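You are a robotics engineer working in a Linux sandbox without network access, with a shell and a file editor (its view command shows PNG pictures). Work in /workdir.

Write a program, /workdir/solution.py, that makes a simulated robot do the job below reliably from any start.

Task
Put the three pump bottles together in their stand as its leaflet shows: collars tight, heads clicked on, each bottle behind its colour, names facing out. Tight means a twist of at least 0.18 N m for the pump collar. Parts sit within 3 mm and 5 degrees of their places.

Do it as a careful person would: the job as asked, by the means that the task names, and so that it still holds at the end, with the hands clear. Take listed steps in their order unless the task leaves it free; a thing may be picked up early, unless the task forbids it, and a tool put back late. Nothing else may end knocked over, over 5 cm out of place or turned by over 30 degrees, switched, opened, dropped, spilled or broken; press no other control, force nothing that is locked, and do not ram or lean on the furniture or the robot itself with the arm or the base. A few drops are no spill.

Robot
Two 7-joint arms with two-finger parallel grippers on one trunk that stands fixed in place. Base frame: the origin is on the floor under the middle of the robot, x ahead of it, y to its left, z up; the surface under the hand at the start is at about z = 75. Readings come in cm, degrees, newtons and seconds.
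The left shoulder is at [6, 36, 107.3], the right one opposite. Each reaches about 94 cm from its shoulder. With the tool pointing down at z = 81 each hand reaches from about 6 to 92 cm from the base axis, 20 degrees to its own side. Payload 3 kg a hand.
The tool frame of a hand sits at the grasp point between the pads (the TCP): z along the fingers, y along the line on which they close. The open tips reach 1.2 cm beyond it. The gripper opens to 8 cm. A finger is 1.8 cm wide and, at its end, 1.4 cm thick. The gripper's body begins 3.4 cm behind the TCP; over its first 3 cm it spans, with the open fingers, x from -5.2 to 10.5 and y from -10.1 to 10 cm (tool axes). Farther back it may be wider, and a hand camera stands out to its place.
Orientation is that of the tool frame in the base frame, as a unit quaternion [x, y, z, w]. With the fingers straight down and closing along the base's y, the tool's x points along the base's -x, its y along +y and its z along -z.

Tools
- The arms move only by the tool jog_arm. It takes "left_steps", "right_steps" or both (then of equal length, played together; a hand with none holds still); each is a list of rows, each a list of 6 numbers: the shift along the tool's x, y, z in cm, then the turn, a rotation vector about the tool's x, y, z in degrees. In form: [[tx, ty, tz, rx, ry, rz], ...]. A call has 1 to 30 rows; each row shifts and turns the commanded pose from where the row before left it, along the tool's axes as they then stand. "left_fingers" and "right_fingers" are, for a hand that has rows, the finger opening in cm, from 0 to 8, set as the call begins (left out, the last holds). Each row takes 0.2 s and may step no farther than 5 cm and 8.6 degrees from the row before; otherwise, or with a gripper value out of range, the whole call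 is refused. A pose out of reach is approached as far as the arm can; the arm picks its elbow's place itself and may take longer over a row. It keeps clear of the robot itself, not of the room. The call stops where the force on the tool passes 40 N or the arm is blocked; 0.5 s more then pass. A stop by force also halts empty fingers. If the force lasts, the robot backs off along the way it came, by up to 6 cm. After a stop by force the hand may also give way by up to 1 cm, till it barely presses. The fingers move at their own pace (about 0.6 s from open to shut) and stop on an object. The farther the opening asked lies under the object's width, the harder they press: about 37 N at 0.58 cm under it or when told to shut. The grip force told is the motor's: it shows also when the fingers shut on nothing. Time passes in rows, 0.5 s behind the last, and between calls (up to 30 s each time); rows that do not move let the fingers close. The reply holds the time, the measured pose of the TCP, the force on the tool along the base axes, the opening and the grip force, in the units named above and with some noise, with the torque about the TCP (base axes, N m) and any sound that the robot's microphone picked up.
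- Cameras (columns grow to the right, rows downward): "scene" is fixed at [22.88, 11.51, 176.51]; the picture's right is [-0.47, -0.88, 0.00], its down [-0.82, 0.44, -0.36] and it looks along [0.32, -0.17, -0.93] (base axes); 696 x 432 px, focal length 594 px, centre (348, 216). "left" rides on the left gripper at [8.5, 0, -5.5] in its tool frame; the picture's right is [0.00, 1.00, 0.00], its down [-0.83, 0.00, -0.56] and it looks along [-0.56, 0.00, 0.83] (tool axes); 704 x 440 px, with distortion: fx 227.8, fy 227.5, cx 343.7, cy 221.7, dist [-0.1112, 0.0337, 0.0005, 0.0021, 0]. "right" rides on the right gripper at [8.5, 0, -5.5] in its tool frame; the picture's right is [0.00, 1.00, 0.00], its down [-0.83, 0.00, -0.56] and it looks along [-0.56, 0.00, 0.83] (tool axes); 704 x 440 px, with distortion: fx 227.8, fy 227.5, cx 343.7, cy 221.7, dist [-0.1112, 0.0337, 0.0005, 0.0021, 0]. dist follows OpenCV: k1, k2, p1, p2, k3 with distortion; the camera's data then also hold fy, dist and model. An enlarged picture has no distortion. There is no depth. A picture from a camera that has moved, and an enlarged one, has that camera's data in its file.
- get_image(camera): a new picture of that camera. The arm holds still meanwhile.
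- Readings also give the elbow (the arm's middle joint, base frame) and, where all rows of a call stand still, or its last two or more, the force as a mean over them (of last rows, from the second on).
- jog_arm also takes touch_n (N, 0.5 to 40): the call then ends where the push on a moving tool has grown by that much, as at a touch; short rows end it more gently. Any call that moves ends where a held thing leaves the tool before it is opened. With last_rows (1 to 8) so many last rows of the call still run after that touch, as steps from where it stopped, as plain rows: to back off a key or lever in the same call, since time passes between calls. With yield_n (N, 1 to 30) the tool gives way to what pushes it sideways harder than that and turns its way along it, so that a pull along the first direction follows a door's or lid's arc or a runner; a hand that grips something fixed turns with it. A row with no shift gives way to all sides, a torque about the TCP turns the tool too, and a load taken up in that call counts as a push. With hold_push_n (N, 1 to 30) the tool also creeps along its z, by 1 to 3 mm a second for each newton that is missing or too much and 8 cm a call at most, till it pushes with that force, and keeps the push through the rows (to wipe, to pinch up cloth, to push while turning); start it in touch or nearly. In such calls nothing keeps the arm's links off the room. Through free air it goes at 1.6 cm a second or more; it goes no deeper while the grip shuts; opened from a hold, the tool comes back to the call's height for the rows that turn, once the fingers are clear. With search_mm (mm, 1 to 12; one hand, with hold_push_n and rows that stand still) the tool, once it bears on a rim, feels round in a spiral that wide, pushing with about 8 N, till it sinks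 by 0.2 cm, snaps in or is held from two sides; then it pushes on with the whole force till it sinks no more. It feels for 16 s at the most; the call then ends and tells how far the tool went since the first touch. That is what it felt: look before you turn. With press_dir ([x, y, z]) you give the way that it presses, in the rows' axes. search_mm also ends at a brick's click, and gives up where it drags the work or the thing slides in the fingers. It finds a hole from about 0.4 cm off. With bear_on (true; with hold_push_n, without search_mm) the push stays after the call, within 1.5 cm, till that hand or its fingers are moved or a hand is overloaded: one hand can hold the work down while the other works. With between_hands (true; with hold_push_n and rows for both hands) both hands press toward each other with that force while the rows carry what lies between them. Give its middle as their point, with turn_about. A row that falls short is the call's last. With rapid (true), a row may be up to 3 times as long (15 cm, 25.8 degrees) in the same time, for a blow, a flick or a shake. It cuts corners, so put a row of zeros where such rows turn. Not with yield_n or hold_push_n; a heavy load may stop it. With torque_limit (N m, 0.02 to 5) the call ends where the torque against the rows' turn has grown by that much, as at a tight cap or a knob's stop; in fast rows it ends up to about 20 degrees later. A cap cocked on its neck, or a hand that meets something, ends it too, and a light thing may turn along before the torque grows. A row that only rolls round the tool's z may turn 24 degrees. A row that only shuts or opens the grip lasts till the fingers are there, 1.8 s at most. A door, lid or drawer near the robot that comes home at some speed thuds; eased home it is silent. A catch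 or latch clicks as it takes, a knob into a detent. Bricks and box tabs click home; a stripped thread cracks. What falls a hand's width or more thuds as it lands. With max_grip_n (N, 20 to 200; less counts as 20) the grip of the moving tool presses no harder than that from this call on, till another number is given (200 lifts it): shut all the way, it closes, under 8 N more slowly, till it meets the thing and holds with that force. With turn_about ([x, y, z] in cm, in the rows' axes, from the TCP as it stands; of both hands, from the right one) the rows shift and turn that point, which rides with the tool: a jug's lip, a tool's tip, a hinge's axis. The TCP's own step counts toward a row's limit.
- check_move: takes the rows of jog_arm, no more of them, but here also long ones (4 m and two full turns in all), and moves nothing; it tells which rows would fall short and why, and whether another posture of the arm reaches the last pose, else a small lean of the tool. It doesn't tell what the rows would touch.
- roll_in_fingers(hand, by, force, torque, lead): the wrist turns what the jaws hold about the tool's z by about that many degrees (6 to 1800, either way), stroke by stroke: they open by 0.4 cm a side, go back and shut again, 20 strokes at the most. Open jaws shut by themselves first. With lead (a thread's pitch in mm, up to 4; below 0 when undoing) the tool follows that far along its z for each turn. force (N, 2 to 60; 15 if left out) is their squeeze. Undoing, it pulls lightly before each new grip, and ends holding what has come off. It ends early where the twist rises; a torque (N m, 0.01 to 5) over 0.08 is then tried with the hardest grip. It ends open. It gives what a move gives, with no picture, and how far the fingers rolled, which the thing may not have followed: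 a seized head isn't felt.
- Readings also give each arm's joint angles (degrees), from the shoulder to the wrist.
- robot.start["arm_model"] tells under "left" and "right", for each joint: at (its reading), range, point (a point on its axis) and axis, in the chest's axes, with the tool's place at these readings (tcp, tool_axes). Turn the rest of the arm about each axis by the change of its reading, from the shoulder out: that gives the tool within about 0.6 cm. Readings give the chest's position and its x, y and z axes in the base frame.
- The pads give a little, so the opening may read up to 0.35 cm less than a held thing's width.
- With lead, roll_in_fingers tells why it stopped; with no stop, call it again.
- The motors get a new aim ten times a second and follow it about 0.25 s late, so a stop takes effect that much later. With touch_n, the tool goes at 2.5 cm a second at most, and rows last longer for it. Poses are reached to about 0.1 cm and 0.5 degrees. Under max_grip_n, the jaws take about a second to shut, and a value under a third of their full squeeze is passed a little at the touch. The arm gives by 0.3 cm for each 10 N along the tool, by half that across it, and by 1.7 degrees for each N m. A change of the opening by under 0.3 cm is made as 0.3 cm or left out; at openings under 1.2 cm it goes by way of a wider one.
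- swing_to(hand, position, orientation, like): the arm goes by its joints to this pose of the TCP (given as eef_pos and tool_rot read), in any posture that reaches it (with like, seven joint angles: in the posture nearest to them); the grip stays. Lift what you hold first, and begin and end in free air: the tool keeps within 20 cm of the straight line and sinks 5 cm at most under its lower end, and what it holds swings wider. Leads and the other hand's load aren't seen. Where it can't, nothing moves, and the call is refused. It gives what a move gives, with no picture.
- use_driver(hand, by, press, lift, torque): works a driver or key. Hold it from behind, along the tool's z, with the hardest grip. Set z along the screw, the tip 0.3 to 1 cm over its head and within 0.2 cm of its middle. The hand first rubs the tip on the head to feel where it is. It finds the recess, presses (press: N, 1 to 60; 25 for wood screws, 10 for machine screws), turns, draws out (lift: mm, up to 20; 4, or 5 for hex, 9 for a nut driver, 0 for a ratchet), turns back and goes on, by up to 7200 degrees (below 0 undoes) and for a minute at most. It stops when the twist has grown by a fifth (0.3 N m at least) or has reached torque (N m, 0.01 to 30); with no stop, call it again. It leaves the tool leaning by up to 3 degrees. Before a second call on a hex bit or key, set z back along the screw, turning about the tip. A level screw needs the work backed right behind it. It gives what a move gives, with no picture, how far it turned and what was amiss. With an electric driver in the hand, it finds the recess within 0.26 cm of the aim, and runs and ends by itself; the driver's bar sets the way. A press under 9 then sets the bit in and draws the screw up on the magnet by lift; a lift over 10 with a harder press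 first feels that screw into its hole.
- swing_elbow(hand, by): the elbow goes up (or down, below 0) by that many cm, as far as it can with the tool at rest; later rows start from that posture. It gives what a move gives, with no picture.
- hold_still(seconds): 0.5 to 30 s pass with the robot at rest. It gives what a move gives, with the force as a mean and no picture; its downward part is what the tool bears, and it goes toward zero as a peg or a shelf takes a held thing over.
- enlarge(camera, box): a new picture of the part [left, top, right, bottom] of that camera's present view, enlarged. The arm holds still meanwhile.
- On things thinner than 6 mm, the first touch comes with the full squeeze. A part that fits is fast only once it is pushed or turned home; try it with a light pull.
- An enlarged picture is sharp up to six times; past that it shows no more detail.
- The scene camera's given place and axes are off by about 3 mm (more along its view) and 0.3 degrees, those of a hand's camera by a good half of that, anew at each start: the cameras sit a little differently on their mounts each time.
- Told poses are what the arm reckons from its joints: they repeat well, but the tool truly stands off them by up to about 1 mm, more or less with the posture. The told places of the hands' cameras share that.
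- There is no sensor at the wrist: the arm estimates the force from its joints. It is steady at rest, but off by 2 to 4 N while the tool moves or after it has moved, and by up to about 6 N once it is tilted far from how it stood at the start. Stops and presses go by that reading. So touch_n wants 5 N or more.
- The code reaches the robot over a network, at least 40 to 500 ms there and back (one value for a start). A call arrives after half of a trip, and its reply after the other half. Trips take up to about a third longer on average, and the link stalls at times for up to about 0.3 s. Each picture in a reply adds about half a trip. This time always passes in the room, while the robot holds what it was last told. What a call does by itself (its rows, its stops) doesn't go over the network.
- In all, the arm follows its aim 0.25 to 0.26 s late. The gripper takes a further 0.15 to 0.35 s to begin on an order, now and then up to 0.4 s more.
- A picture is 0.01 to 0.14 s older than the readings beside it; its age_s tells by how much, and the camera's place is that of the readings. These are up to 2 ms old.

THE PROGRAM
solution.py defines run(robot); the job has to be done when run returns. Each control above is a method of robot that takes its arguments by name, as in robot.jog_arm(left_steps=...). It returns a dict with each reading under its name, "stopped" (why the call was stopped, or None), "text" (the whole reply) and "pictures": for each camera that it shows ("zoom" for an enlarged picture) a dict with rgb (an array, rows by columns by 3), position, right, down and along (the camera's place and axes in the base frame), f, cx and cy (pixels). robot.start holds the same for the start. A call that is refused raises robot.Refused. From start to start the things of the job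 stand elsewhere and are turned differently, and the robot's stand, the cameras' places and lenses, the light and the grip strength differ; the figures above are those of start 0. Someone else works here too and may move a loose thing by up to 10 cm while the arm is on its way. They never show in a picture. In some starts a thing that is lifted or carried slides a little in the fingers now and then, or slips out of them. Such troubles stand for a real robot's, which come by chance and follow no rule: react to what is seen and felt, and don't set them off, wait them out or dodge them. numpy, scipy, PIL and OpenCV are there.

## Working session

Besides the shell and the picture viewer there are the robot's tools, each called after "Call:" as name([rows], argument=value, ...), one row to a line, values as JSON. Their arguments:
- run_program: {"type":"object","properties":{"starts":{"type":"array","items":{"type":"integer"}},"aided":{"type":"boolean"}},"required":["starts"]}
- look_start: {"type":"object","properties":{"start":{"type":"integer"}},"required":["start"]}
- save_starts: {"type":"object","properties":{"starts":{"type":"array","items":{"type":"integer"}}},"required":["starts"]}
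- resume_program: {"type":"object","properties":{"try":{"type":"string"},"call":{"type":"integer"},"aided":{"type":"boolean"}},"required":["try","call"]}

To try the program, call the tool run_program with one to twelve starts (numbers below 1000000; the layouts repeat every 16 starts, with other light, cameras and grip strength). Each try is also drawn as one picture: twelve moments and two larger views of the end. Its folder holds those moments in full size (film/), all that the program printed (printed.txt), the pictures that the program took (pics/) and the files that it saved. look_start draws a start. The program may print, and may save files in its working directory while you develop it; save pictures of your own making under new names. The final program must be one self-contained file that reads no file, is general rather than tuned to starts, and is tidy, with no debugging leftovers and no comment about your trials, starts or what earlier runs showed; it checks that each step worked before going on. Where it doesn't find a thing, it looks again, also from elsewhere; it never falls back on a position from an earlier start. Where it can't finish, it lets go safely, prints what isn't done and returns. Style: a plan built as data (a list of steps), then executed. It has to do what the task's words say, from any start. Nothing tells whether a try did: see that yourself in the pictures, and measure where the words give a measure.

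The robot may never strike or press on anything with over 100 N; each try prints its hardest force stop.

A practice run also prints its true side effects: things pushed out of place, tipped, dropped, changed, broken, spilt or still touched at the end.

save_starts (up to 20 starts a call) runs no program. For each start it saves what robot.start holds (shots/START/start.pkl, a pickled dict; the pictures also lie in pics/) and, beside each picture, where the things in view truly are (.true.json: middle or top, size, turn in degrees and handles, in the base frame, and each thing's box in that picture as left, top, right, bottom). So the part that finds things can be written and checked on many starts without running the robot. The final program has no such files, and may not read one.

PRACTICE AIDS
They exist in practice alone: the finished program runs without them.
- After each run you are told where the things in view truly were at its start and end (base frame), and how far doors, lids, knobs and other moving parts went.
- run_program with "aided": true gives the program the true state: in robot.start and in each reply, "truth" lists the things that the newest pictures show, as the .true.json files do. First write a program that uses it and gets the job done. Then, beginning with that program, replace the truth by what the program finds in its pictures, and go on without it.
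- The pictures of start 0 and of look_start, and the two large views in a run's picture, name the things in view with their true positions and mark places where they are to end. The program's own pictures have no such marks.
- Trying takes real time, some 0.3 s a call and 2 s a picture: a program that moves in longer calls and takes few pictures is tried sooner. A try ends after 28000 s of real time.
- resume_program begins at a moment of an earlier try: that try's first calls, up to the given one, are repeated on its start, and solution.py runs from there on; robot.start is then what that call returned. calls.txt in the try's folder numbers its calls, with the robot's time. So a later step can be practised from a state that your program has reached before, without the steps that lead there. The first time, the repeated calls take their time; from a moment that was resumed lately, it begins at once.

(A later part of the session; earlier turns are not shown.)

```bash
cd /workdir; cat src/50_search.py src/60_arm.py
```

```text
# ---------------------------------------------------------------- finding things

def grid(xs, ys, z=0.0):
    return np.stack(np.broadcast_arrays(xs[:, None], ys[None, :], z), axis=-1).astype(float)


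def find_board(views):
    """The pose of the pale board on the darker table, and how well the pictures bear it out."""
    rim, ways = along(ring(16, 40, 0, 0), 3.0)
    inward = np.cross(Z, ways)
    places = grid(np.arange(30.0, 85), np.arange(-30.0, 30), TABLE_LEVEL + BOARD_THICKNESS).reshape(-1, 1, 3)
    paleness = {view: np.where(view.mask(view.screens), np.nan, cv2.GaussianBlur(view.tints @ (0.5, 1, 0), (0, 0), 2)) for view in views}
    guesses = []
    for R in tipped(Z, *range(-12, 13, 2)):
        steps = [view.sample(pale, places + (rim + inward) @ R.T) - view.sample(pale, places + (rim - inward) @ R.T)
                 for view, pale in paleness.items()]
        scores = np.nansum(np.tanh(np.array(steps) / 0.2), axis=(0, 2))
        guesses += [(scores[k], Pose(places[k, 0], R)) for k in np.argsort(-scores)[:12]]
    fits = [refine(BOARD, pose, views, (1, 1, 0.5, 0, 0, 2), reaches=(10, 8, 5, 3, 2.5))
            for _, pose in sorted(guesses, key=lambda guess: -guess[0])[:8]]
    return max(((pose, support(BOARD, pose, views)) for pose in fits), key=lambda fit: fit[1])


def floor_under(points, bodies):
    """The highest level of the bodies at each point's place."""
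    levels = np.full(len(points), -np.inf)
    for shape, pose in bodies:
        local = pose.inverse()(points)
        over = np.flatnonzero(np.all((local[:, :2] > shape.low[:2]) & (local[:, :2] < shape.high[:2]), axis=1))
        for z in np.unique([solid.points[:, 2].max() for solid in shape.solids] + [hole.points[:, 2].min() for hole in shape.holes]):
            local[:, 2] = z - 0.01
            inside = over[shape.outside(local[over]) < 0]
            levels[inside] = np.maximum(levels[inside], pose.p[2] + z)
    return levels


def resting(shape, R):
    """The shape's pose when it stands so on level zero, with its middle over the origin."""
    return Pose(-(R @ shape.middle) * (1, 1, 0) - (shape.points @ R.T)[:, 2].min() * Z, R)


class Search:
    """Finds things in a set of pictures: first where their colour fills space, then by their edges."""
    CELL = 0.3

    def __init__(self, views, board):
        self.board, self.views, self.shares = board, [], {}
        wood = board(grid(np.arange(-15.0, 15), np.arange(-39.0, 39)).reshape(-1, 3))
        means, spreads = np.float32(list(PAINTS.values())).transpose(1, 0, 2)
        for view in views:
            tints = view.sample(view.tints, wood[view.shows(wood)])
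            if len(tints) > 50:
                tints = tints[np.abs(tints[:, 1] - np.percentile(tints[:, 1], 35)) < 0.15]
                off = (view.tints[::2, ::2, None] - np.median(tints, axis=0) - means) / spreads
                odds = (1 + (off ** 2).sum(axis=-1) / 6) ** -4.5 / spreads.prod(axis=1)
                self.shares[view] = odds / odds.sum(axis=-1, keepdims=True)
                self.views.append(view)
        self.cells = board(grid(np.arange(-21, 21, self.CELL), np.arange(-62, 62, self.CELL)))

    def painted(self, kind, stand, known):
        """For each view, how likely each pixel is of a kind's colours; NaN where that says nothing."""
        maps = {}
        for view in self.views:
            share, ungrey = (cv2.warpAffine(self.shares[view] @ np.float32([paint in paints for paint in PAINTS]), 2.0 * np.eye(2, 3),
                                            tuple(map(int, view.size)), borderMode=cv2.BORDER_REPLICATE)
                             for paints in (kind.paints, set(kind.paints) - {"grey"}))
            blind = cv2.dilate(view.mask(view.screens + known), np.ones((3, 3))) | 1 - view.mask([(AIR, self.board)])
            maps[view] = np.where(blind, np.float32("nan"), np.where(cv2.dilate(view.mask(stand), np.ones((3, 3))), ungrey, share))
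        return maps

    @staticmethod
    def fullness(maps, points):
        """How surely the colour fills each point, by all the views that show it."""
        votes = np.log(0.1 + 0.9 * np.array([view.sample(share, points) for view, share in maps.items()]))
        return np.exp((np.nansum(votes, axis=0) - 0.5) / (np.isfinite(votes).sum(axis=0) + 0.25))

    def sections(self, shape, pose):
        """Three levels through a shape, each with a pattern that rewards its inside and punishes its border."""
        span = self.CELL * np.arange(-(cells := math.ceil((shape.radius + 1) / self.CELL)), cells + 1)
        levels = np.linspace(0, pose(shape.points)[:, 2].max(), 14)[1:-1]
        outside = np.array([shape.filled.outside(pose.inverse()(grid(span, span, z)).reshape(-1, 3)) for z in levels])
        outside = outside.reshape(len(levels), len(span), len(span))
        volume = np.cumsum((outside < 0.05).sum(axis=(1, 2)))
        for k in np.searchsorted(volume, volume[-1] * np.array([0.12, 0.5, 0.88])):
            inside, border = outside[k] < 0.05, (outside[k] > 0.3) & (outside[k] < 1.0)
            yield levels[k], np.float32(inside / inside.sum() - 0.8 * border / border.sum())

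    def guesses(self, kind, maps, floor, count):
        """The likeliest poses of a kind for each way that it can lie, as (score, pose)."""
        found = []
        for R in kind.rests + kind.leans:
            rest = resting(kind.shape, R)
            layers = [(np.float32(self.fullness(maps, floor + level * Z)), pattern) for level, pattern in self.sections(kind.shape, rest)]
            middle = (len(layers[0][1]) - 1) / 2
            yaws = np.arange(0, kind.period if R[2, 2] > 0.99 else 360, 5 if kind.long else 15)
            scores = np.array([sum(cv2.filter2D(full, -1, cv2.warpAffine(pattern, cv2.getRotationMatrix2D((middle, middle), float(yaw), 1), pattern.shape))
                                   for full, pattern in layers) / 3 for yaw in yaws])
            best = scores.max(axis=0)
            for _ in range(count):
                i, j = np.unravel_index(best.argmax(), best.shape)
                found.append((best[i, j], Pose(floor[i, j], self.board.R @ turn(Z, yaws[scores[:, i, j].argmax()])) @ rest))
                best[np.linalg.norm((floor - floor[i, j])[..., :2], axis=-1) < 0.5 + kind.shape.radius / 2] = -1
        return sorted(found, key=lambda guess: -guess[0])

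    def best_views(self, shape, pose, known):
        points = pose(shape.skin[::len(shape.skin) // 30 + 1])
        views = [view.behind(known) for view in self.views]
        return sorted(views, key=lambda view: -view.shows(points).mean() * view.scale(pose(shape.middle)))[:4]

    def rating(self, kind, pose, maps, known):
        """From 0 to 1, how well the colours and the edges bear out a thing of a kind at a pose."""
        inside, around = [], []
        for view, share in maps.items():
            mask = view.mask([(kind.shape, pose)])
            inside.append(share[mask > 0])
            around.append(share[cv2.dilate(mask, np.ones((11, 11))) > cv2.dilate(mask, np.ones((3, 3)))])
        inside, around = (np.nansum(part) / (np.isfinite(part).sum() + 20) for part in map(np.concatenate, (inside, around)))
        return max(inside - around, 0) * support(kind.shape, pose, self.best_views(kind.shape, pose, known))

    def confirm(self, kind, pose, stand, known):
        """Fit a thing anew where it is believed to be, as (rating, pose)."""
        return self.polish(kind, pose, self.painted(kind, stand, known), known, 0.5)

    def polish(self, kind, pose, maps, known, reach):
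        """Fit a thing near a pose, as (rating, pose). It has to have room there, and to be clearer if it is not upright."""
        views, upright = self.best_views(kind.shape, pose, known), pose.lean < 5
        spread = (0.5, 0.5, 0.12, 1, 1, 0 if kind.round else 10) if upright else (0.4, 0.4, 0.4, 8, 8, 10)
        pose = locate(kind.shape, [pose], views, (reach, reach, 0), spread)
        solid = Obstacles([(shape, self.board) for shape in (RAILS if upright else (*FIXTURES, SLAB, TABLE))] + known)
        cramped = solid.clearance([(kind.shape, raised(pose, 0.35))], 0.1) < (-0.25 if upright else 0)
        on_table = np.all(np.abs(self.board.inverse()(pose(kind.shape.middle))[:2]) < (19.8, 55))
        return on_table * self.rating(kind, pose, maps, known) * (1.0 if upright else 0.8) * (0.5 if cramped else 1.0), pose

    def find(self, kind, count, stand, known, refuted=()):
        """Up to `count` separate things of a kind, on the table, board or stand, as (rating, pose).

        Poses that a closer look has refuted come last.
        """
        maps, floor = self.painted(kind, stand, known), self.cells.copy()
        levels = floor_under(floor.reshape(-1, 3), [(SLAB, self.board)] + stand)
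        floor[..., 2] = levels.reshape(floor.shape[:2]).clip(self.board.p[2] - BOARD_THICKNESS)
        guesses, rated, found = self.guesses(kind, maps, floor, 12), [], []

        def worth(guess):
            rating, pose = guess
            return rating * 0.5 ** sum(np.linalg.norm(pose.p - other.p) < 0.8 and angle_between(pose.R[:, 2], other.R[:, 2]) < 15 for other in refuted)

        for first in range(0, len(guesses), batch := 6 + 3 * count):
            poses = [pose for score, pose in guesses[first:first + batch] if score > 0.3 * guesses[0][0]]
            poses += [pose.turned(Z, 180, pose(kind.shape.middle)) for pose in poses if kind.period == 360 or pose.lean > 70]
            rated, found = rated + [self.polish(kind, pose, maps, known, min(0.3 * kind.shape.radius, 1.8)) for pose in poses], []
            for rating, pose in sorted(rated, key=worth, reverse=True):
                if all(np.linalg.norm((pose(kind.shape.middle) - other(kind.shape.middle))[:2]) > min(kind.shape.radius, 2) for _, other in found):
                    found.append((rating, pose))
            if sum(worth(guess) > 0.38 for guess in found) >= count:
                break
        trace("found", kind.name, [(round(q, 2), p.p.round(1).tolist(), round(p.lean)) for q, p in found[:count + 1]])
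        return found[:count]


# ---------------------------------------------------------------- one arm

class Trouble(Exception):
    """Something did not go as planned."""


def heading(tool):
    return Pose(R=tool.R @ DOWN).yaw


class Arm:
    def __init__(self, robot, side):
        self.robot, self.side, self.sign = robot, side, 1 if side == "left" else -1
        self.shoulder = np.add(robot.start["chest position"], robot.start["arm_model"][side]["point"][0])
        self.lens = robot.start["pictures"][side]
        self.rest = hand_at((42, 52 * self.sign, 110))
        self.held, self.hold, self.calibrated = None, None, False
        self.read(robot.start)
        self.aim, self.usual_joints = self.pose, self.joints
        self.mount = self.pose.inverse() @ camera_of(self.lens)

    def read(self, reply):
        self.pose = Pose(reply[f"{self.side}_eef_pos"], Rotation.from_quat(reply[f"{self.side}_tool_rot"]).as_matrix())
        self.force, self.torque, self.joints = (np.array(reply[f"{self.side}_{name}"]) for name in ("wrist_force", "torque", "joint angles"))
        self.opening, self.text = reply[f"{self.side}_grip_width"], reply["text"]
        self.gripping = reply[f"{self.side}_finger_force"] > 5
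        if "left the tool" in (reply["stopped"] or ""):
            self.held = None
        return reply["stopped"]

    # ---- what it can reach and what room it takes

    def posture(self, tool):
        """With the elbow up: the wrist's distance from the shoulder, its bend downward and sideways,
        and the way from the flange back to the wrist (in the tool frame)."""
        axis = tool.R[:, 2]
        flange = tool.p - 21 * axis - self.shoulder
        outward = unit(flange * (1, 1, 0))
        stretch = np.linalg.norm(flange - 8.8 * unit(flange - (flange @ axis) * axis))
        slope = angle_between(flange, -Z) - math.degrees(math.acos(min((stretch ** 2 + 476) / (78.6 * stretch), 1))) - 14
        lead = math.sin(math.radians(slope + 25)) * outward - math.cos(math.radians(slope + 25)) * Z
        back = unit((lead @ axis) * axis - lead)
        bend = slope - math.degrees(math.atan2(axis @ outward, -axis[2])), 90 - angle_between(axis, np.cross(Z, outward))
        return np.linalg.norm(flange + 8.8 * back), bend, back @ tool.R

    def roll(self, back):
        """How far the last joint is from the middle of its range."""
        return wrap(math.degrees(math.atan2(back[1], back[0])) + 45 * self.sign)

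    def winding(self, tool):
        """The heading of a tool pose, give or take the whole turns that the last joint needs for it."""
        reach = tool.p - self.shoulder
        about = math.degrees(math.atan2(reach[1], reach[0])) - 45 * self.sign + self.roll(self.posture(tool)[2])
        return about + wrap(heading(tool) - about)

    def strain(self, tool):
        """How awkward a tool pose is; infinite if out of reach."""
        stretch, (down, sideways), back = self.posture(tool)
        roll = abs(self.roll(back))
        if stretch > 71 or stretch < 18 or roll > 145 or tool.R[2, 2] > -0.42 or down < -10 - abs(sideways) / 3:
            return math.inf
        straight = max(20 - math.hypot(max(down, 0), sideways), -down, 0)
        return (abs(heading(tool)) / 240 + max(roll - 100, 0) / 45 + max(stretch - 66, 0) / 5 + straight / 15
                + max(-self.sign * tool.p[1], 0) / 60)

    def within_reach(self, tool):
        """The tool pose, drawn toward the shoulder if it is too far off."""
        for _ in range(3):
            tool = tool.shifted(max(self.posture(tool)[0] - 68, 0) * unit((self.shoulder - tool.p) * (1, 1, 0)))
        return tool

    def crossing(self, start, goal):
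        """Poses from start to goal that roll the wrist the way that it can go."""
        first, last = self.winding(start), self.winding(goal)
        unturned = start.turned(Z, -first), goal.turned(Z, -last)
        shares = np.linspace(0, 1, 2 + int(abs(last - first) / 35))[1:-1]
        between = [unturned[0].toward(unturned[1], share).turned(Z, first + share * (last - first)) for share in shares]
        return [start, *map(self.within_reach, between), goal]

    def bodies(self, tool, opening, load=None):
        """The hand and wrist at a tool pose, with a load given as a shape and its pose in the tool frame."""
        back = self.posture(tool)[2]
        wrist = tool @ Pose(R=np.column_stack([back, np.cross(Z, back), Z]))
        bodies = [(fingers_at(round(opening, 1)), tool), (PALM, tool), (CAMERA_HOUSING, tool), (WRIST, wrist)]
        return bodies + ([(load[0], tool @ load[1])] if load else [])

    @property
    def load(self):
        return self.held and (self.held.kind.shape, self.hold)

    def can_follow(self, poses):
        reply = self.robot.check_move(**{f"{self.side}_steps": self.rows(poses, math.inf)})
        if "fall short" in reply["text"]:
            trace("check_move", self.side, reply["text"][:300])
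            return False
        return True

    # ---- moving

    def rows(self, poses, pace):
        """Rows from the present aim through some poses, none longer than `pace` cm."""
        rows, last = [], self.aim
        for pose in poses:
            distance, angle = last.gap(pose)
            count = max(1, math.ceil(distance / pace), math.ceil(angle / (4 + pace)))
            for k in range(count):
                rows.append(last.toward(pose, k / count).inverse() @ last.toward(pose, (k + 1) / count))
            last = pose
        return [[*row.p.tolist(), *Rotation.from_matrix(row.R).as_rotvec(degrees=True).tolist()] for row in rows]

    def jog(self, poses, pace, **options):
        """Send the rows through some poses. Tells whether a touch that was asked for ended them."""
        rows = self.rows(poses, pace)
        options = {name: value for name, value in options.items() if value is not None}
        for first in range(0, len(rows), 30):
            stop = self.read(self.robot.jog_arm(**{f"{self.side}_steps": rows[first:first + 30]}, **options))
            if stop:
                trace("stop", self.side, stop[:90], self.pose.p, "for", poses[-1].p, self.force)
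                self.aim = self.pose
                if "force on the tool changed" in stop:
                    return True
                raise Trouble(f"the {self.side} arm stopped: {stop}")
        self.aim = poses[-1]
        return False

    def go(self, *poses, pace=4.5, fingers=None, touch=None):
        """Move through some poses. Tells whether a touch of so many newtons ended the move."""
        touched = self.jog(poses, pace, touch_n=touch, **{f"{self.side}_fingers": fingers})
        distance, angle = self.pose.gap(self.aim)
        if distance > 0.5 or angle > 2 or "out of reach" in self.text:
            trace("short", self.side, self.pose.p, "for", self.aim.p, angle, self.joints)
            self.aim = self.pose
            if distance > 2 or angle > 8:
                raise Trouble(f"the {self.side} arm fell short")
        return touched

    def settle(self, goal, point=(0, 0, 0), pace=1.0):
        """Bring the tool to a pose, and a point that rides with it to within the arm's play. Tells whether nothing held it back."""
        idle = self.force
        self.go(goal, goal, pace=pace)
        for _ in range(4):
            miss = goal(point) - self.pose(point)
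            if np.linalg.norm(self.force - idle) > 9:
                return False
            if np.linalg.norm(miss[:2]) < 0.035 and abs(miss[2]) < 0.07 and self.pose.gap(goal)[1] < 0.6:
                break
            self.aim = self.pose.toward(goal, 0.25)
            self.go(goal, goal)
        trace("settled", _, goal(point) - self.pose(point), self.pose.gap(goal)[1])
        return self.pose.gap(goal)[0] < 0.3

    def press(self, stride, most):
        """Push straight down stride by stride, up to a force. Yields the force after each stride."""
        start, idle = self.pose, self.force[2]
        for _ in range(30):
            pose = self.aim.shifted(0.5 * (start.p - self.pose.p) * (1, 1, 0) - stride * Z)
            self.jog([pose] * 3, 1.0)
            trace("press", self.pose.p, self.force, "snap" in self.text)
            yield self.force[2] - idle
            if self.force[2] - idle > most:
                return

    def ease(self):
        """Stop pushing, but stay."""
        self.jog([raised(self.pose, -0.05)], 0.3)

    @property
    def wandered(self):
        """Whether the elbow or the wrist has drifted far from its usual posture."""
        return np.any(np.abs(self.joints - self.usual_joints)[[0, 2, 4]] > (50, 55, 80))

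    def limber_up(self):
        with suppress(self.robot.Refused):
            self.read(self.robot.swing_to(hand=self.side, position=self.rest.p.tolist(), like=self.usual_joints.tolist(),
                                          orientation=Rotation.from_matrix(self.rest.R).as_quat().tolist()))
            trace("swung", self.side, self.pose, self.joints)
            self.aim = self.pose

    def screw(self, degrees):
        """Turn what stands between the fingers down its thread, and bring the hand back. Tells whether it met a stop."""
        before = self.joints[6]
        stop = self.read(self.robot.roll_in_fingers(hand=self.side, by=degrees, force=25, torque=0.28, lead=3))
        self.aim, back = self.pose, self.sign * (before - self.joints[6])
        trace("rolled", stop, self.pose.p, heading(self.pose), back, self.text[-120:].replace("\n", " | "))
        self.go(*(self.pose.turned(Z, share * back) for share in (1 / 3, 2 / 3, 1)))
        return bool(stop)

    def set_fingers(self, opening):
        self.go(self.aim, fingers=opening)

    # ---- looking

    def enlarge(self, box):
        picture = self.robot.enlarge(camera=self.side, box=[round(v) for v in box])["pictures"]["zoom"]
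        return View(picture, self.pose @ self.mount, self.bodies(self.pose, self.opening)[:2])

    def look_at(self, points):
        """An enlarged picture that holds some points."""
        local = (self.pose @ self.mount).inverse()(points)
        flat = (local[:, :2] / np.maximum(local[:, 2:], 1)).clip(-1.7, 1.7)
        square = (flat ** 2).sum(axis=1, keepdims=True)
        k1, k2 = self.lens.get("dist", (0, 0))[:2]
        pixels = flat * (1 + k1 * square + k2 * square ** 2) * self.lens["f"] + (self.lens["cx"], self.lens["cy"])
        size = np.array(self.lens["rgb"].shape[1::-1])
        half = size / 2 * np.clip(((np.ptp(pixels, axis=0) + 30) / size).max(), 0.2, 1)
        middle = np.clip((pixels.min(axis=0) + pixels.max(axis=0)) / 2, half, size - half)
        return self.enlarge([*(middle - half), *(middle + half)])

    def own(self, view):
        """A view of this hand's camera in the tool frame."""
        view = copy.copy(view)
        view.camera, view.screens = self.mount, [(shape, Pose()) for shape, _ in view.screens[:2]]
        return view

    def glance(self):
        """A picture of the held thing, in the tool frame."""
        return self.own(self.look_at(margin((self.pose @ self.hold)(self.held.kind.shape.points), 1.0)))

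    def calibrate(self):
        """Find from the picture of the open fingers how the camera sits on the hand. Tells how well that went."""
        lines = finger_lines(self.opening)
        view = self.own(self.look_at(self.pose(np.vstack([1.35 * lines.points, lines.points]))))
        view.screens = []
        shifts = np.array(list(product(np.arange(-0.6, 0.61, 0.05), repeat=3)))
        pose = Pose(shifts[edge_scores(lines, Pose(), shifts, [view], 2.0).argmax()])
        pose = refine(lines, pose, [view], (0.3, 0.3, 0.3, 0, 0, 0.3), frame=self.mount, reaches=(5, 3, 2.5, 2.5))
        quality = support(lines, pose, [view])
        trace("calibrated", self.side, pose, quality)
        if quality > 0.7:
            self.mount = pose.inverse() @ self.mount
        return quality > 0.7
```

```bash
cd /workdir; cat dev/rec.py; cat dev/t_fall.py; cat dev/scene.py; cat src/20_models.py
```

```text
# ---- development harness (not part of the final program)
import pickle as _pickle, sys as _sys, time as _time, traceback as _tb
class _Rec:
    def __init__(s,robot):
        s._r=robot; s.start=robot.start; s.Refused=robot.Refused; s._f=open('replies.pkl','wb'); s.n=0; s.truth=robot.start.get('truth'); s._dump('start',{},robot.start)
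    def _dump(s,name,kw,r):
        q=dict(r); q['pictures']={k:{a:b for a,b in v.items() if a!='rgb'} for k,v in r.get('pictures',{}).items()}
        _pickle.dump((name,kw,q),s._f); s._f.flush()
    def __getattr__(s,name):
        def call(**kw):
            r=getattr(s._r,name)(**kw); s.n+=1; s._dump(name,kw,r); _STATE['n']=s.n; _STATE['t']=r.get('time_s',_STATE['t'])
            if r.get('truth') is not None: _STATE['truth']=r['truth']
            if name=='enlarge': _STATE['pic']+=1
            return r
        return call
_STATE=dict(n=0,t=0,truth=[],pic=0)
_LOG=None
def trace(*a):
    global _LOG
    if _LOG is None: _LOG=open('log.txt','w',buffering=1)
    np.set_printoptions(precision=2,suppress=True,linewidth=200,legacy='1.25')
    print(f"[{_STATE['n']} p{_STATE['pic']} {_STATE['t']:.0f}s]",*[f'{x:.2f}' if isinstance(x,float) else (f'<{x.p} yaw {x.yaw:.1f} lean {x.lean:.1f}>' if isinstance(x,Pose) else x) for x in a],file=_LOG)
_run=run
def run(robot):
    t=_time.process_time()
    try: _run(_Rec(robot))
    except Exception:
        trace(_tb.format_exc()); raise
    trace('cpu',_time.process_time()-t)
_NAMES={'amber bottle':'refill bottle','cream bottle':'refill bottle','blue bottle':'refill bottle','drip tray':'drip tray','name strip':'name strip'}
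def compare(kind,pose):
    c=pose(kind.shape.middle); tt=[t for t in _STATE['truth'] or [] if t['name']==_NAMES.get(kind.name,'pump '+kind.name)]
    if not tt: return ''
    t=min(tt,key=lambda t:np.linalg.norm(c-t['centre'])); e=c-t['centre']
    return f"[vs truth {e.round(2)} yaw {t['yaw']+90:.0f} tilt {t['tilt']}]" if np.linalg.norm(e)<3 else ''
def sketch(views,items,label):
    ims=[]
    for v in views[-2:]:
        im=np.clip(v.rgb[...,::-1]*min(2.5,130/v.rgb.mean()),0,255).astype(np.uint8).copy()
        for shape,pose in items:
            e=edges_of(shape,pose,v,9)
            for p,o in zip(e.pixels,e.outline): cv2.circle(im,tuple((p*16).round().astype(int)),22,(0,0,255) if o else (0,255,0),-1,cv2.LINE_AA,4)
        ims.append(cv2.resize(im,(704,440)))
    _STATE['k']=_STATE.get('k',0)+1
    cv2.imwrite(f"k{_STATE['k']:03d}_p{_STATE['pic']}_{label.replace(' ','_')}.jpg",np.hstack(ims),[1,80])
_view_init=View.__init__
def _vi(s,picture,camera,screens=()):
    _view_init(s,picture,camera,screens); s.index=picture.get('index',_STATE['pic'])
View.__init__=_vi
def _shape_id(sh):
    for k,v in globals().items():
        if v is sh and k.isupper(): return k
    for k,v in enumerate(FIXTURES):
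        if v is sh: return f'FIXTURES[{k}]'
    return f'fingers_at({2*sh.solids[0].points[:,1].min():.1f})'
def _P(p): return None if p is None else (p.p.copy(),p.R.copy())
def _B(bs): return [(_shape_id(s),_P(p)) for s,p in bs]
def _V(vs): return [dict(index=v.index,camera=_P(v.camera),screens=_B(v.screens)) for v in vs]
_CASES=[]
def _case(**k):
    if not _CASES: _CASES.append(open('cases.pkl','wb'))
    k['truth']=_STATE['truth']; k['n']=_STATE['n']; _pickle.dump(k,_CASES[0]); _CASES[0].flush()
_relocate=Job.relocate
def _rl(s,thing,views,**kw):
    _case(what='relocate',kind=thing.kind.name,pose=_P(thing.pose),views=_V(views),others=_B(s.bench.bodies([thing])+s.bench.fixtures()),kw=kw,caller=_sys._getframe(1).f_code.co_name)
    return _relocate(s,thing,views,**kw)
Job.relocate=_rl
_refit=Job.refit_hold
def _rf(s,arm,view,**k):
    _case(what='hold',kind=arm.held.kind.name,hold=_P(arm.hold),nominal=_P(s.way_back.grasp.hold),tool=_P(arm.pose),mount=_P(arm.mount),views=_V(view),opening=arm.opening,own=True)
    return _refit(s,arm,view,**k)
Job.refit_hold=_rf
_SF=[]
def _state(job,tag):
    b=job.bench
    if not _SF: _SF.append(open('states.pkl','wb'))
    _pickle.dump(dict(tag=tag,n=_STATE['n'],board=_P(b.board),things=[_P(t.pose) for t in b.things],placed={PLAN.index(k):b.things.index(t) for k,t in b.placed.items()},
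        arms=[(_P(a.aim),a.opening,a.joints) for a in job.arms]),_SF[0]); _SF[0].flush()
_do=Job.do
def _do2(s,step):
    _state(s,('do',PLAN.index(step)))
    try: return _do(s,step)
    except Trouble as t:
        _state(s,('trouble',PLAN.index(step),str(t))); raise
Job.do=_do2
from scene import *
import time
rng=np.random.default_rng(int(sys.argv[1]))
Y,X,Z=S.Y,S.X,S.Z
CASES={'spring':(8,S.turn(Y,90)),'piston':(11,S.turn(Y,95)),'collar90':(14,S.turn(Y,90)),'collar180':(14,S.turn(Y,180)),'chamber':(5,S.turn(Y,85)),'bottle':(2,S.turn(Y,90)),
       'head180':(17,S.turn(Y,180)),'head90':(17,S.turn(X,90)),'tray90':(18,S.turn(Y,90)),'strip90':(19,S.turn(Y,90)),'piston180':(11,S.turn(Y,180))}
def first(j,trs):
    for tr in S.islice(trs,30):
        if j.planner.path(tr): return tr
for name in sys.argv[3:]:
    k,R=CASES[name]; out=[]; t0=time.time()
    for _ in range(int(sys.argv[2])):
        n=int(rng.integers(16)); j=layout(n,k); step=S.PLAN[k]; th=[t for t in j.bench.loose(step.kind) if t.pose][0]; b=j.bench
        for _ in range(200):
            p=th.middle+rng.normal(0,3 if name not in('chamber','bottle') else 7,3); l=b.board.inverse()(p)
            pose=Pose((p[0],p[1],76.2))@S.resting(step.kind.shape,S.turn(Z,rng.uniform(0,360) if not step.kind.long else rng.normal(0,10))@R)
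            if abs(l[0])<15 and abs(l[1])<39 and S.Obstacles(b.fixtures()+b.bodies([th])).clearance([(step.kind.shape,pose)],1)>0.1: break
        th.pose=pose; res=''
        for _ in range(4):
            if first(j,j.planner.for_step(th,step)): res+='D'; break
            tr=first(j,j.planner.stagings(th,step))
            if not tr: res+='X'; break
            res+='l' if tr.goal.lean>45 else 'u'; th.pose=tr.goal
        out.append(f'{n}:{res}')
    print(name,' '.join(out),'%.0fs'%(time.time()-t0),flush=True)
import sys,pickle; sys.path.insert(0,'/workdir/dev')
from tools import *
S=load_src(80); Pose=S.Pose
class Fake:
    class Refused(Exception): pass
    def __init__(s):
        s.start=pickle.load(open('/workdir/runs/022_start32/replies.pkl','rb'))[2]
        for k in('left','right'): s.start['pictures'][k]['rgb']=np.zeros((440,704,3))
    def check_move(s,**k): return {'text':''}
def job0():
    j=S.Job(Fake())
    for a in j.arms: a.aim=a.pose=a.rest; a.opening=8.0
    return j
def synth(bx,by,upto,loose=()):
    j=job0(); b=j.bench; b.board=Pose((bx,by,76.2)); b.stand.pose=b.board@Pose((8.26,0,0))
    for a in j.arms: a.rest.p[1]=max(a.rest.p[1],by-48)
    for st in S.PLAN[:upto]:
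        t=b.loose(st.kind)[0]; t.pose=b.seat(st); b.placed[st]=t
    for kind,pose in loose:
        next(t for t in b.loose(kind) if not t.pose).pose=pose
    return j
def states(run):
    out=[];h=open(f'/workdir/runs/{run}/states.pkl','rb')
    while True:
        try: out.append(pickle.load(h))
        except Exception: return out
def P(x): return None if x is None else Pose(*x)
def from_state(st):
    j=job0(); b=j.bench; b.board=P(st['board'])
    for t,p in zip(b.things,st['things']): t.pose=P(p)
    b.placed={S.PLAN[k]:b.things[v] for k,v in st['placed'].items()}
    for a,(aim,o,q) in zip(j.arms,st['arms']): a.aim=a.pose=P(aim); a.opening=o; a.joints=q
    return j
def at(x,y,z=76.2,yaw=0): return Pose((x,y,z),S.turn(S.Z,yaw))
def why(j,thing,step):
    pl=j.planner; goal=j.bench.seat(step)
    for arm in j.arms:
        for g in thing.kind.grips:
            if g.cost>=3: continue
            pk=pl.ranked(arm,g,thing.kind.likenesses(thing.pose)); pt=pl.ranked(arm,g,thing.kind.likenesses(goal))
            gr=pl.grasps(arm,thing,g) if pk else []; rl=list(S.islice(pl.releases(arm,thing,g,goal,step.rim,max(step.fall,step.stop)),2)) if pt else []
            print(arm.side,'cost %.1f'%g.cost,g.tool.p.round(1),'picks',[round(c,1) for c,_ in pk[:2]],'puts',[round(c,1) for c,_ in pt[:2]],'grasps',len(gr),'releases',[round(h,1) for _,h in rl])
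import json
def truth(n):
    d=json.load(open(f'/workdir/shots/{n%16}/pics/000_scene.true.json')); return d['things']
def layout(n,upto=0):
    """a job with the true layout n, steps before `upto` done"""
    T=truth(n); ch=[t for t in T if t['name']=='pump chamber']; c=np.mean([t['centre'] for t in ch],0)
    bx,by=c[0]-10.5,c[1]+25; loose=[]; bott=[S.AMBER,S.CREAM,S.BLUE]
    K={'pump chamber':S.CHAMBER_KIND,'pump spring':S.SPRING_KIND,'pump piston':S.PISTON_KIND,'drip tray':S.TRAY_KIND,'name strip':S.STRIP_KIND}
    for t in T:
        k=bott.pop(0) if t['name']=='refill bottle' else K.get(t['name'])
        if k:
            R=S.turn(S.Z,t['yaw']+90)@S.turn(S.Y,t['tilt']); loose.append((k,Pose(np.array(t['centre'])-R@k.shape.middle,R)))
    for i in(-1,0,1):
        loose+=[(S.COLLAR_KIND,at(bx+1.5,by-25+7.5*i)),(S.HEAD_KIND,at(bx-7,by-25+7.5*i))]
    used=[st.kind for st in S.PLAN[:upto]]; keep=[]
    for k,p in loose:
        if k in used: used.remove(k)
        else: keep.append((k,p))
    return synth(bx,by,upto,keep)


# ---------------------------------------------------------------- what the things look like (cm)

def pillar(r, x, y, z0, z1, creases=()):
    return Solid(ring(r, r, r, z0, x, y), ring(r, r, r, z1, x, y), creases=creases)


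def upright_face(x, half_width, z0, z1):
    return np.array([[x, half_width, z1], [x, -half_width, z1], [x, -half_width, z0], [x, half_width, z0]])


PITCH = 7.5
TABLE_LEVEL = 75.0
BOARD_THICKNESS = 1.2

# The kit's board has its origin in the middle of its top, x away from the robot.
SLAB = Shape([box(-16, 16, -40, 40, -BOARD_THICKNESS, 0, creases=[1])])
RACKS = [box(9.3, 11.7, -33.55, -16.45, 0, 5), box(-6.3, -3.7, 16.2, 33.8, 0, 1.1, creases=[1])]
BOARD = Shape(SLAB.solids + RACKS, [pillar(0.72, -5, 25 + k * PITCH, 0, 1.1, creases=[1]) for k in (-1, 0, 1)])
RAILS = [Shape([box(x, x + 1.15, 18, 32, 0, 0.8)]) for x in (-13.4, -11.75)]
PEGS = [Shape([pillar(0.35, x, y + k * PITCH, 0, 0.9)]) for x, y in ((1.5, 25), (-7, -25)) for k in (-1, 0, 1)]
FIXTURES = [Shape([rack]) for rack in RACKS] + RAILS + PEGS
TABLE = Shape([box(-21, 21, -65, 65, -6, -BOARD_THICKNESS)])
# The space in which parts are looked for.
AIR = Shape([box(-20.5, 21, -60, 60, -BOARD_THICKNESS, 0), box(0, 16, -40, 40, 0, 19)])
# The leaflet, and room for whatever else stands behind the board.
BACKDROP = Shape([Solid(upright_face(17, 21.5, -2, -1) + 4.3 * Y, upright_face(32, 21.5, -2, 25.5) + 4.3 * Y),
                  box(20, 60, -65, 26, -2, 6), box(29, 60, -65, 26, -2, 20), box(14, 20, -65, -46, -2, 6)])
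WALL = Shape([box(-50, 60, -75, -64, -2, 70)])

# The stand has its origin under the middle pocket, x to its back.
STAND = Shape([box(-8.94, 3.55, -11.48, 11.48, 0, 2.34, r=0.76), box(-3.29, 3.53, -11.45, 11.45, 2.33, 3.5, creases=[1])],
              [box(-2.72, 2.72, k * PITCH - 2.72, k * PITCH + 2.72, 0.8, 3.5, creases=[1]) for k in (-1, 0, 1)]
              + [box(-6.76, -3.79, -9.67, 9.67, 1.6, 2.34, creases=[1]), box(-8.0, -7.52, -10.13, 10.13, 1.6, 2.34, creases=[1])])

# Parts have their origin in the middle of their foot, and their front toward -x.
BOTTLE = Shape([Solid(ring(2.4, 2.4, 1.1, 0), ring(2.6, 2.6, 1.2, 0.3), ring(2.6, 2.6, 1.2, 9.9), ring(2.1, 2.1, 0.95, 10.7), creases=[3]),
                lathe((1.36, 10.7), (1.36, 12.15), (1.25, 12.4), creases=[2])], [lathe((1.1, 0.8), (1.1, 12.4), creases=[1])])
CHAMBER = Shape([lathe((0.3, 0), (0.3, 7.3), creases=[]), lathe((0.3, 7.3), (0.975, 8.25), (0.975, 12.6), creases=[2]),
                 lathe((1.31, 11.4), (1.31, 11.6), creases=[1])], [lathe((0.82, 8.4), (0.82, 12.6), creases=[1])])
SPRING = Shape([lathe((0.62, 0), (0.62, 3.0), creases=[])])
PISTON = Shape([lathe((0.69, 0), (0.69, 1.1), creases=[1]), lathe((0.4, 1.1), (0.4, 4.05), (0.28, 4.2), creases=[])])
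COLLAR = Shape([lathe((1.76, 0), (1.76, 1.75)), lathe((1.32, 1.75), (1.32, 2.65), (1.18, 2.8), creases=[1])],
               [lathe((0.47, 2.4), (0.47, 2.8), creases=[1]), lathe((1.42, 0), (1.42, 1.4), creases=[0])])
HEAD = Shape([lathe((0.875, 0), (0.875, 1.1), creases=[]), lathe((1.3, 1.1), (1.3, 1.95), (1.15, 2.1), creases=[0, 2]),
              Solid(upright_face(-1.1, 0.5, 1.15, 2.0), upright_face(-4.0, 0.35, 1.2, 1.75), creases=[1])])
TRAY = Shape([box(-1.4, 1.4, -9.5, 9.5, 0, 1.7, r=0.45, creases=[1])], [box(-1.28, 1.28, -9.38, 9.38, 0.2, 1.7, creases=[])])
STRIP = Shape([box(-0.2, 0.2, -10, 10, 0, 2.8)])


# The hand, in its tool frame.
@lru_cache(maxsize=None)
def fingers_at(opening):
    solids = []
    for side in (1, -1):
        def section(half_width, thickness, z):
            return ring(half_width, thickness / 2, 0, z, 0, side * (opening + thickness) / 2)
        solids += [Solid(section(0.9, 1.55, -0.6), section(0.9, 1.45, 1.25)),
                   Solid(section(0.95, 1.7, -0.6), section(1.05, 2.65, -2.3), section(1.05, 2.65, -3.4))]
    return Shape(solids)


PALM = Shape([Solid(ring(1.9, 10.2, 0, -3.4), ring(2.7, 10.3, 0, -7), ring(2.7, 10.3, 0, -10.5)),
              box(-5.4, -2, -4.5, 4.5, -8, -4.2), box(-4.6, 4.6, -10, 10, -16, -10.5)])
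CAMERA_HOUSING = Shape([box(6.5, 10.6, -1.6, 1.6, -8.5, -4.85), box(2.5, 9, -2, 2, -11, -7.5)])
# Around the flange's axis, x pointing to the forearm.
WRIST = Shape([box(-6, 16, -8, 8, -27, -15, r=5)])


def finger_lines(opening):
    """The sharp lines of its own hand that a hand camera sees."""
    lines = [np.array([[1.92, -2, -3.5], [1.92, 2, -3.5]])]
    for side in (1, -1):
        lines += [np.array([[0.89, side * (opening / 2 + 0.95), z] for z in (-0.5, 0.9)]),
                  np.array([[0.89, side * (opening / 2 + y), 1.02] for y in (0.15, 1.3)])]
    return Shape([], marks=lines)
```

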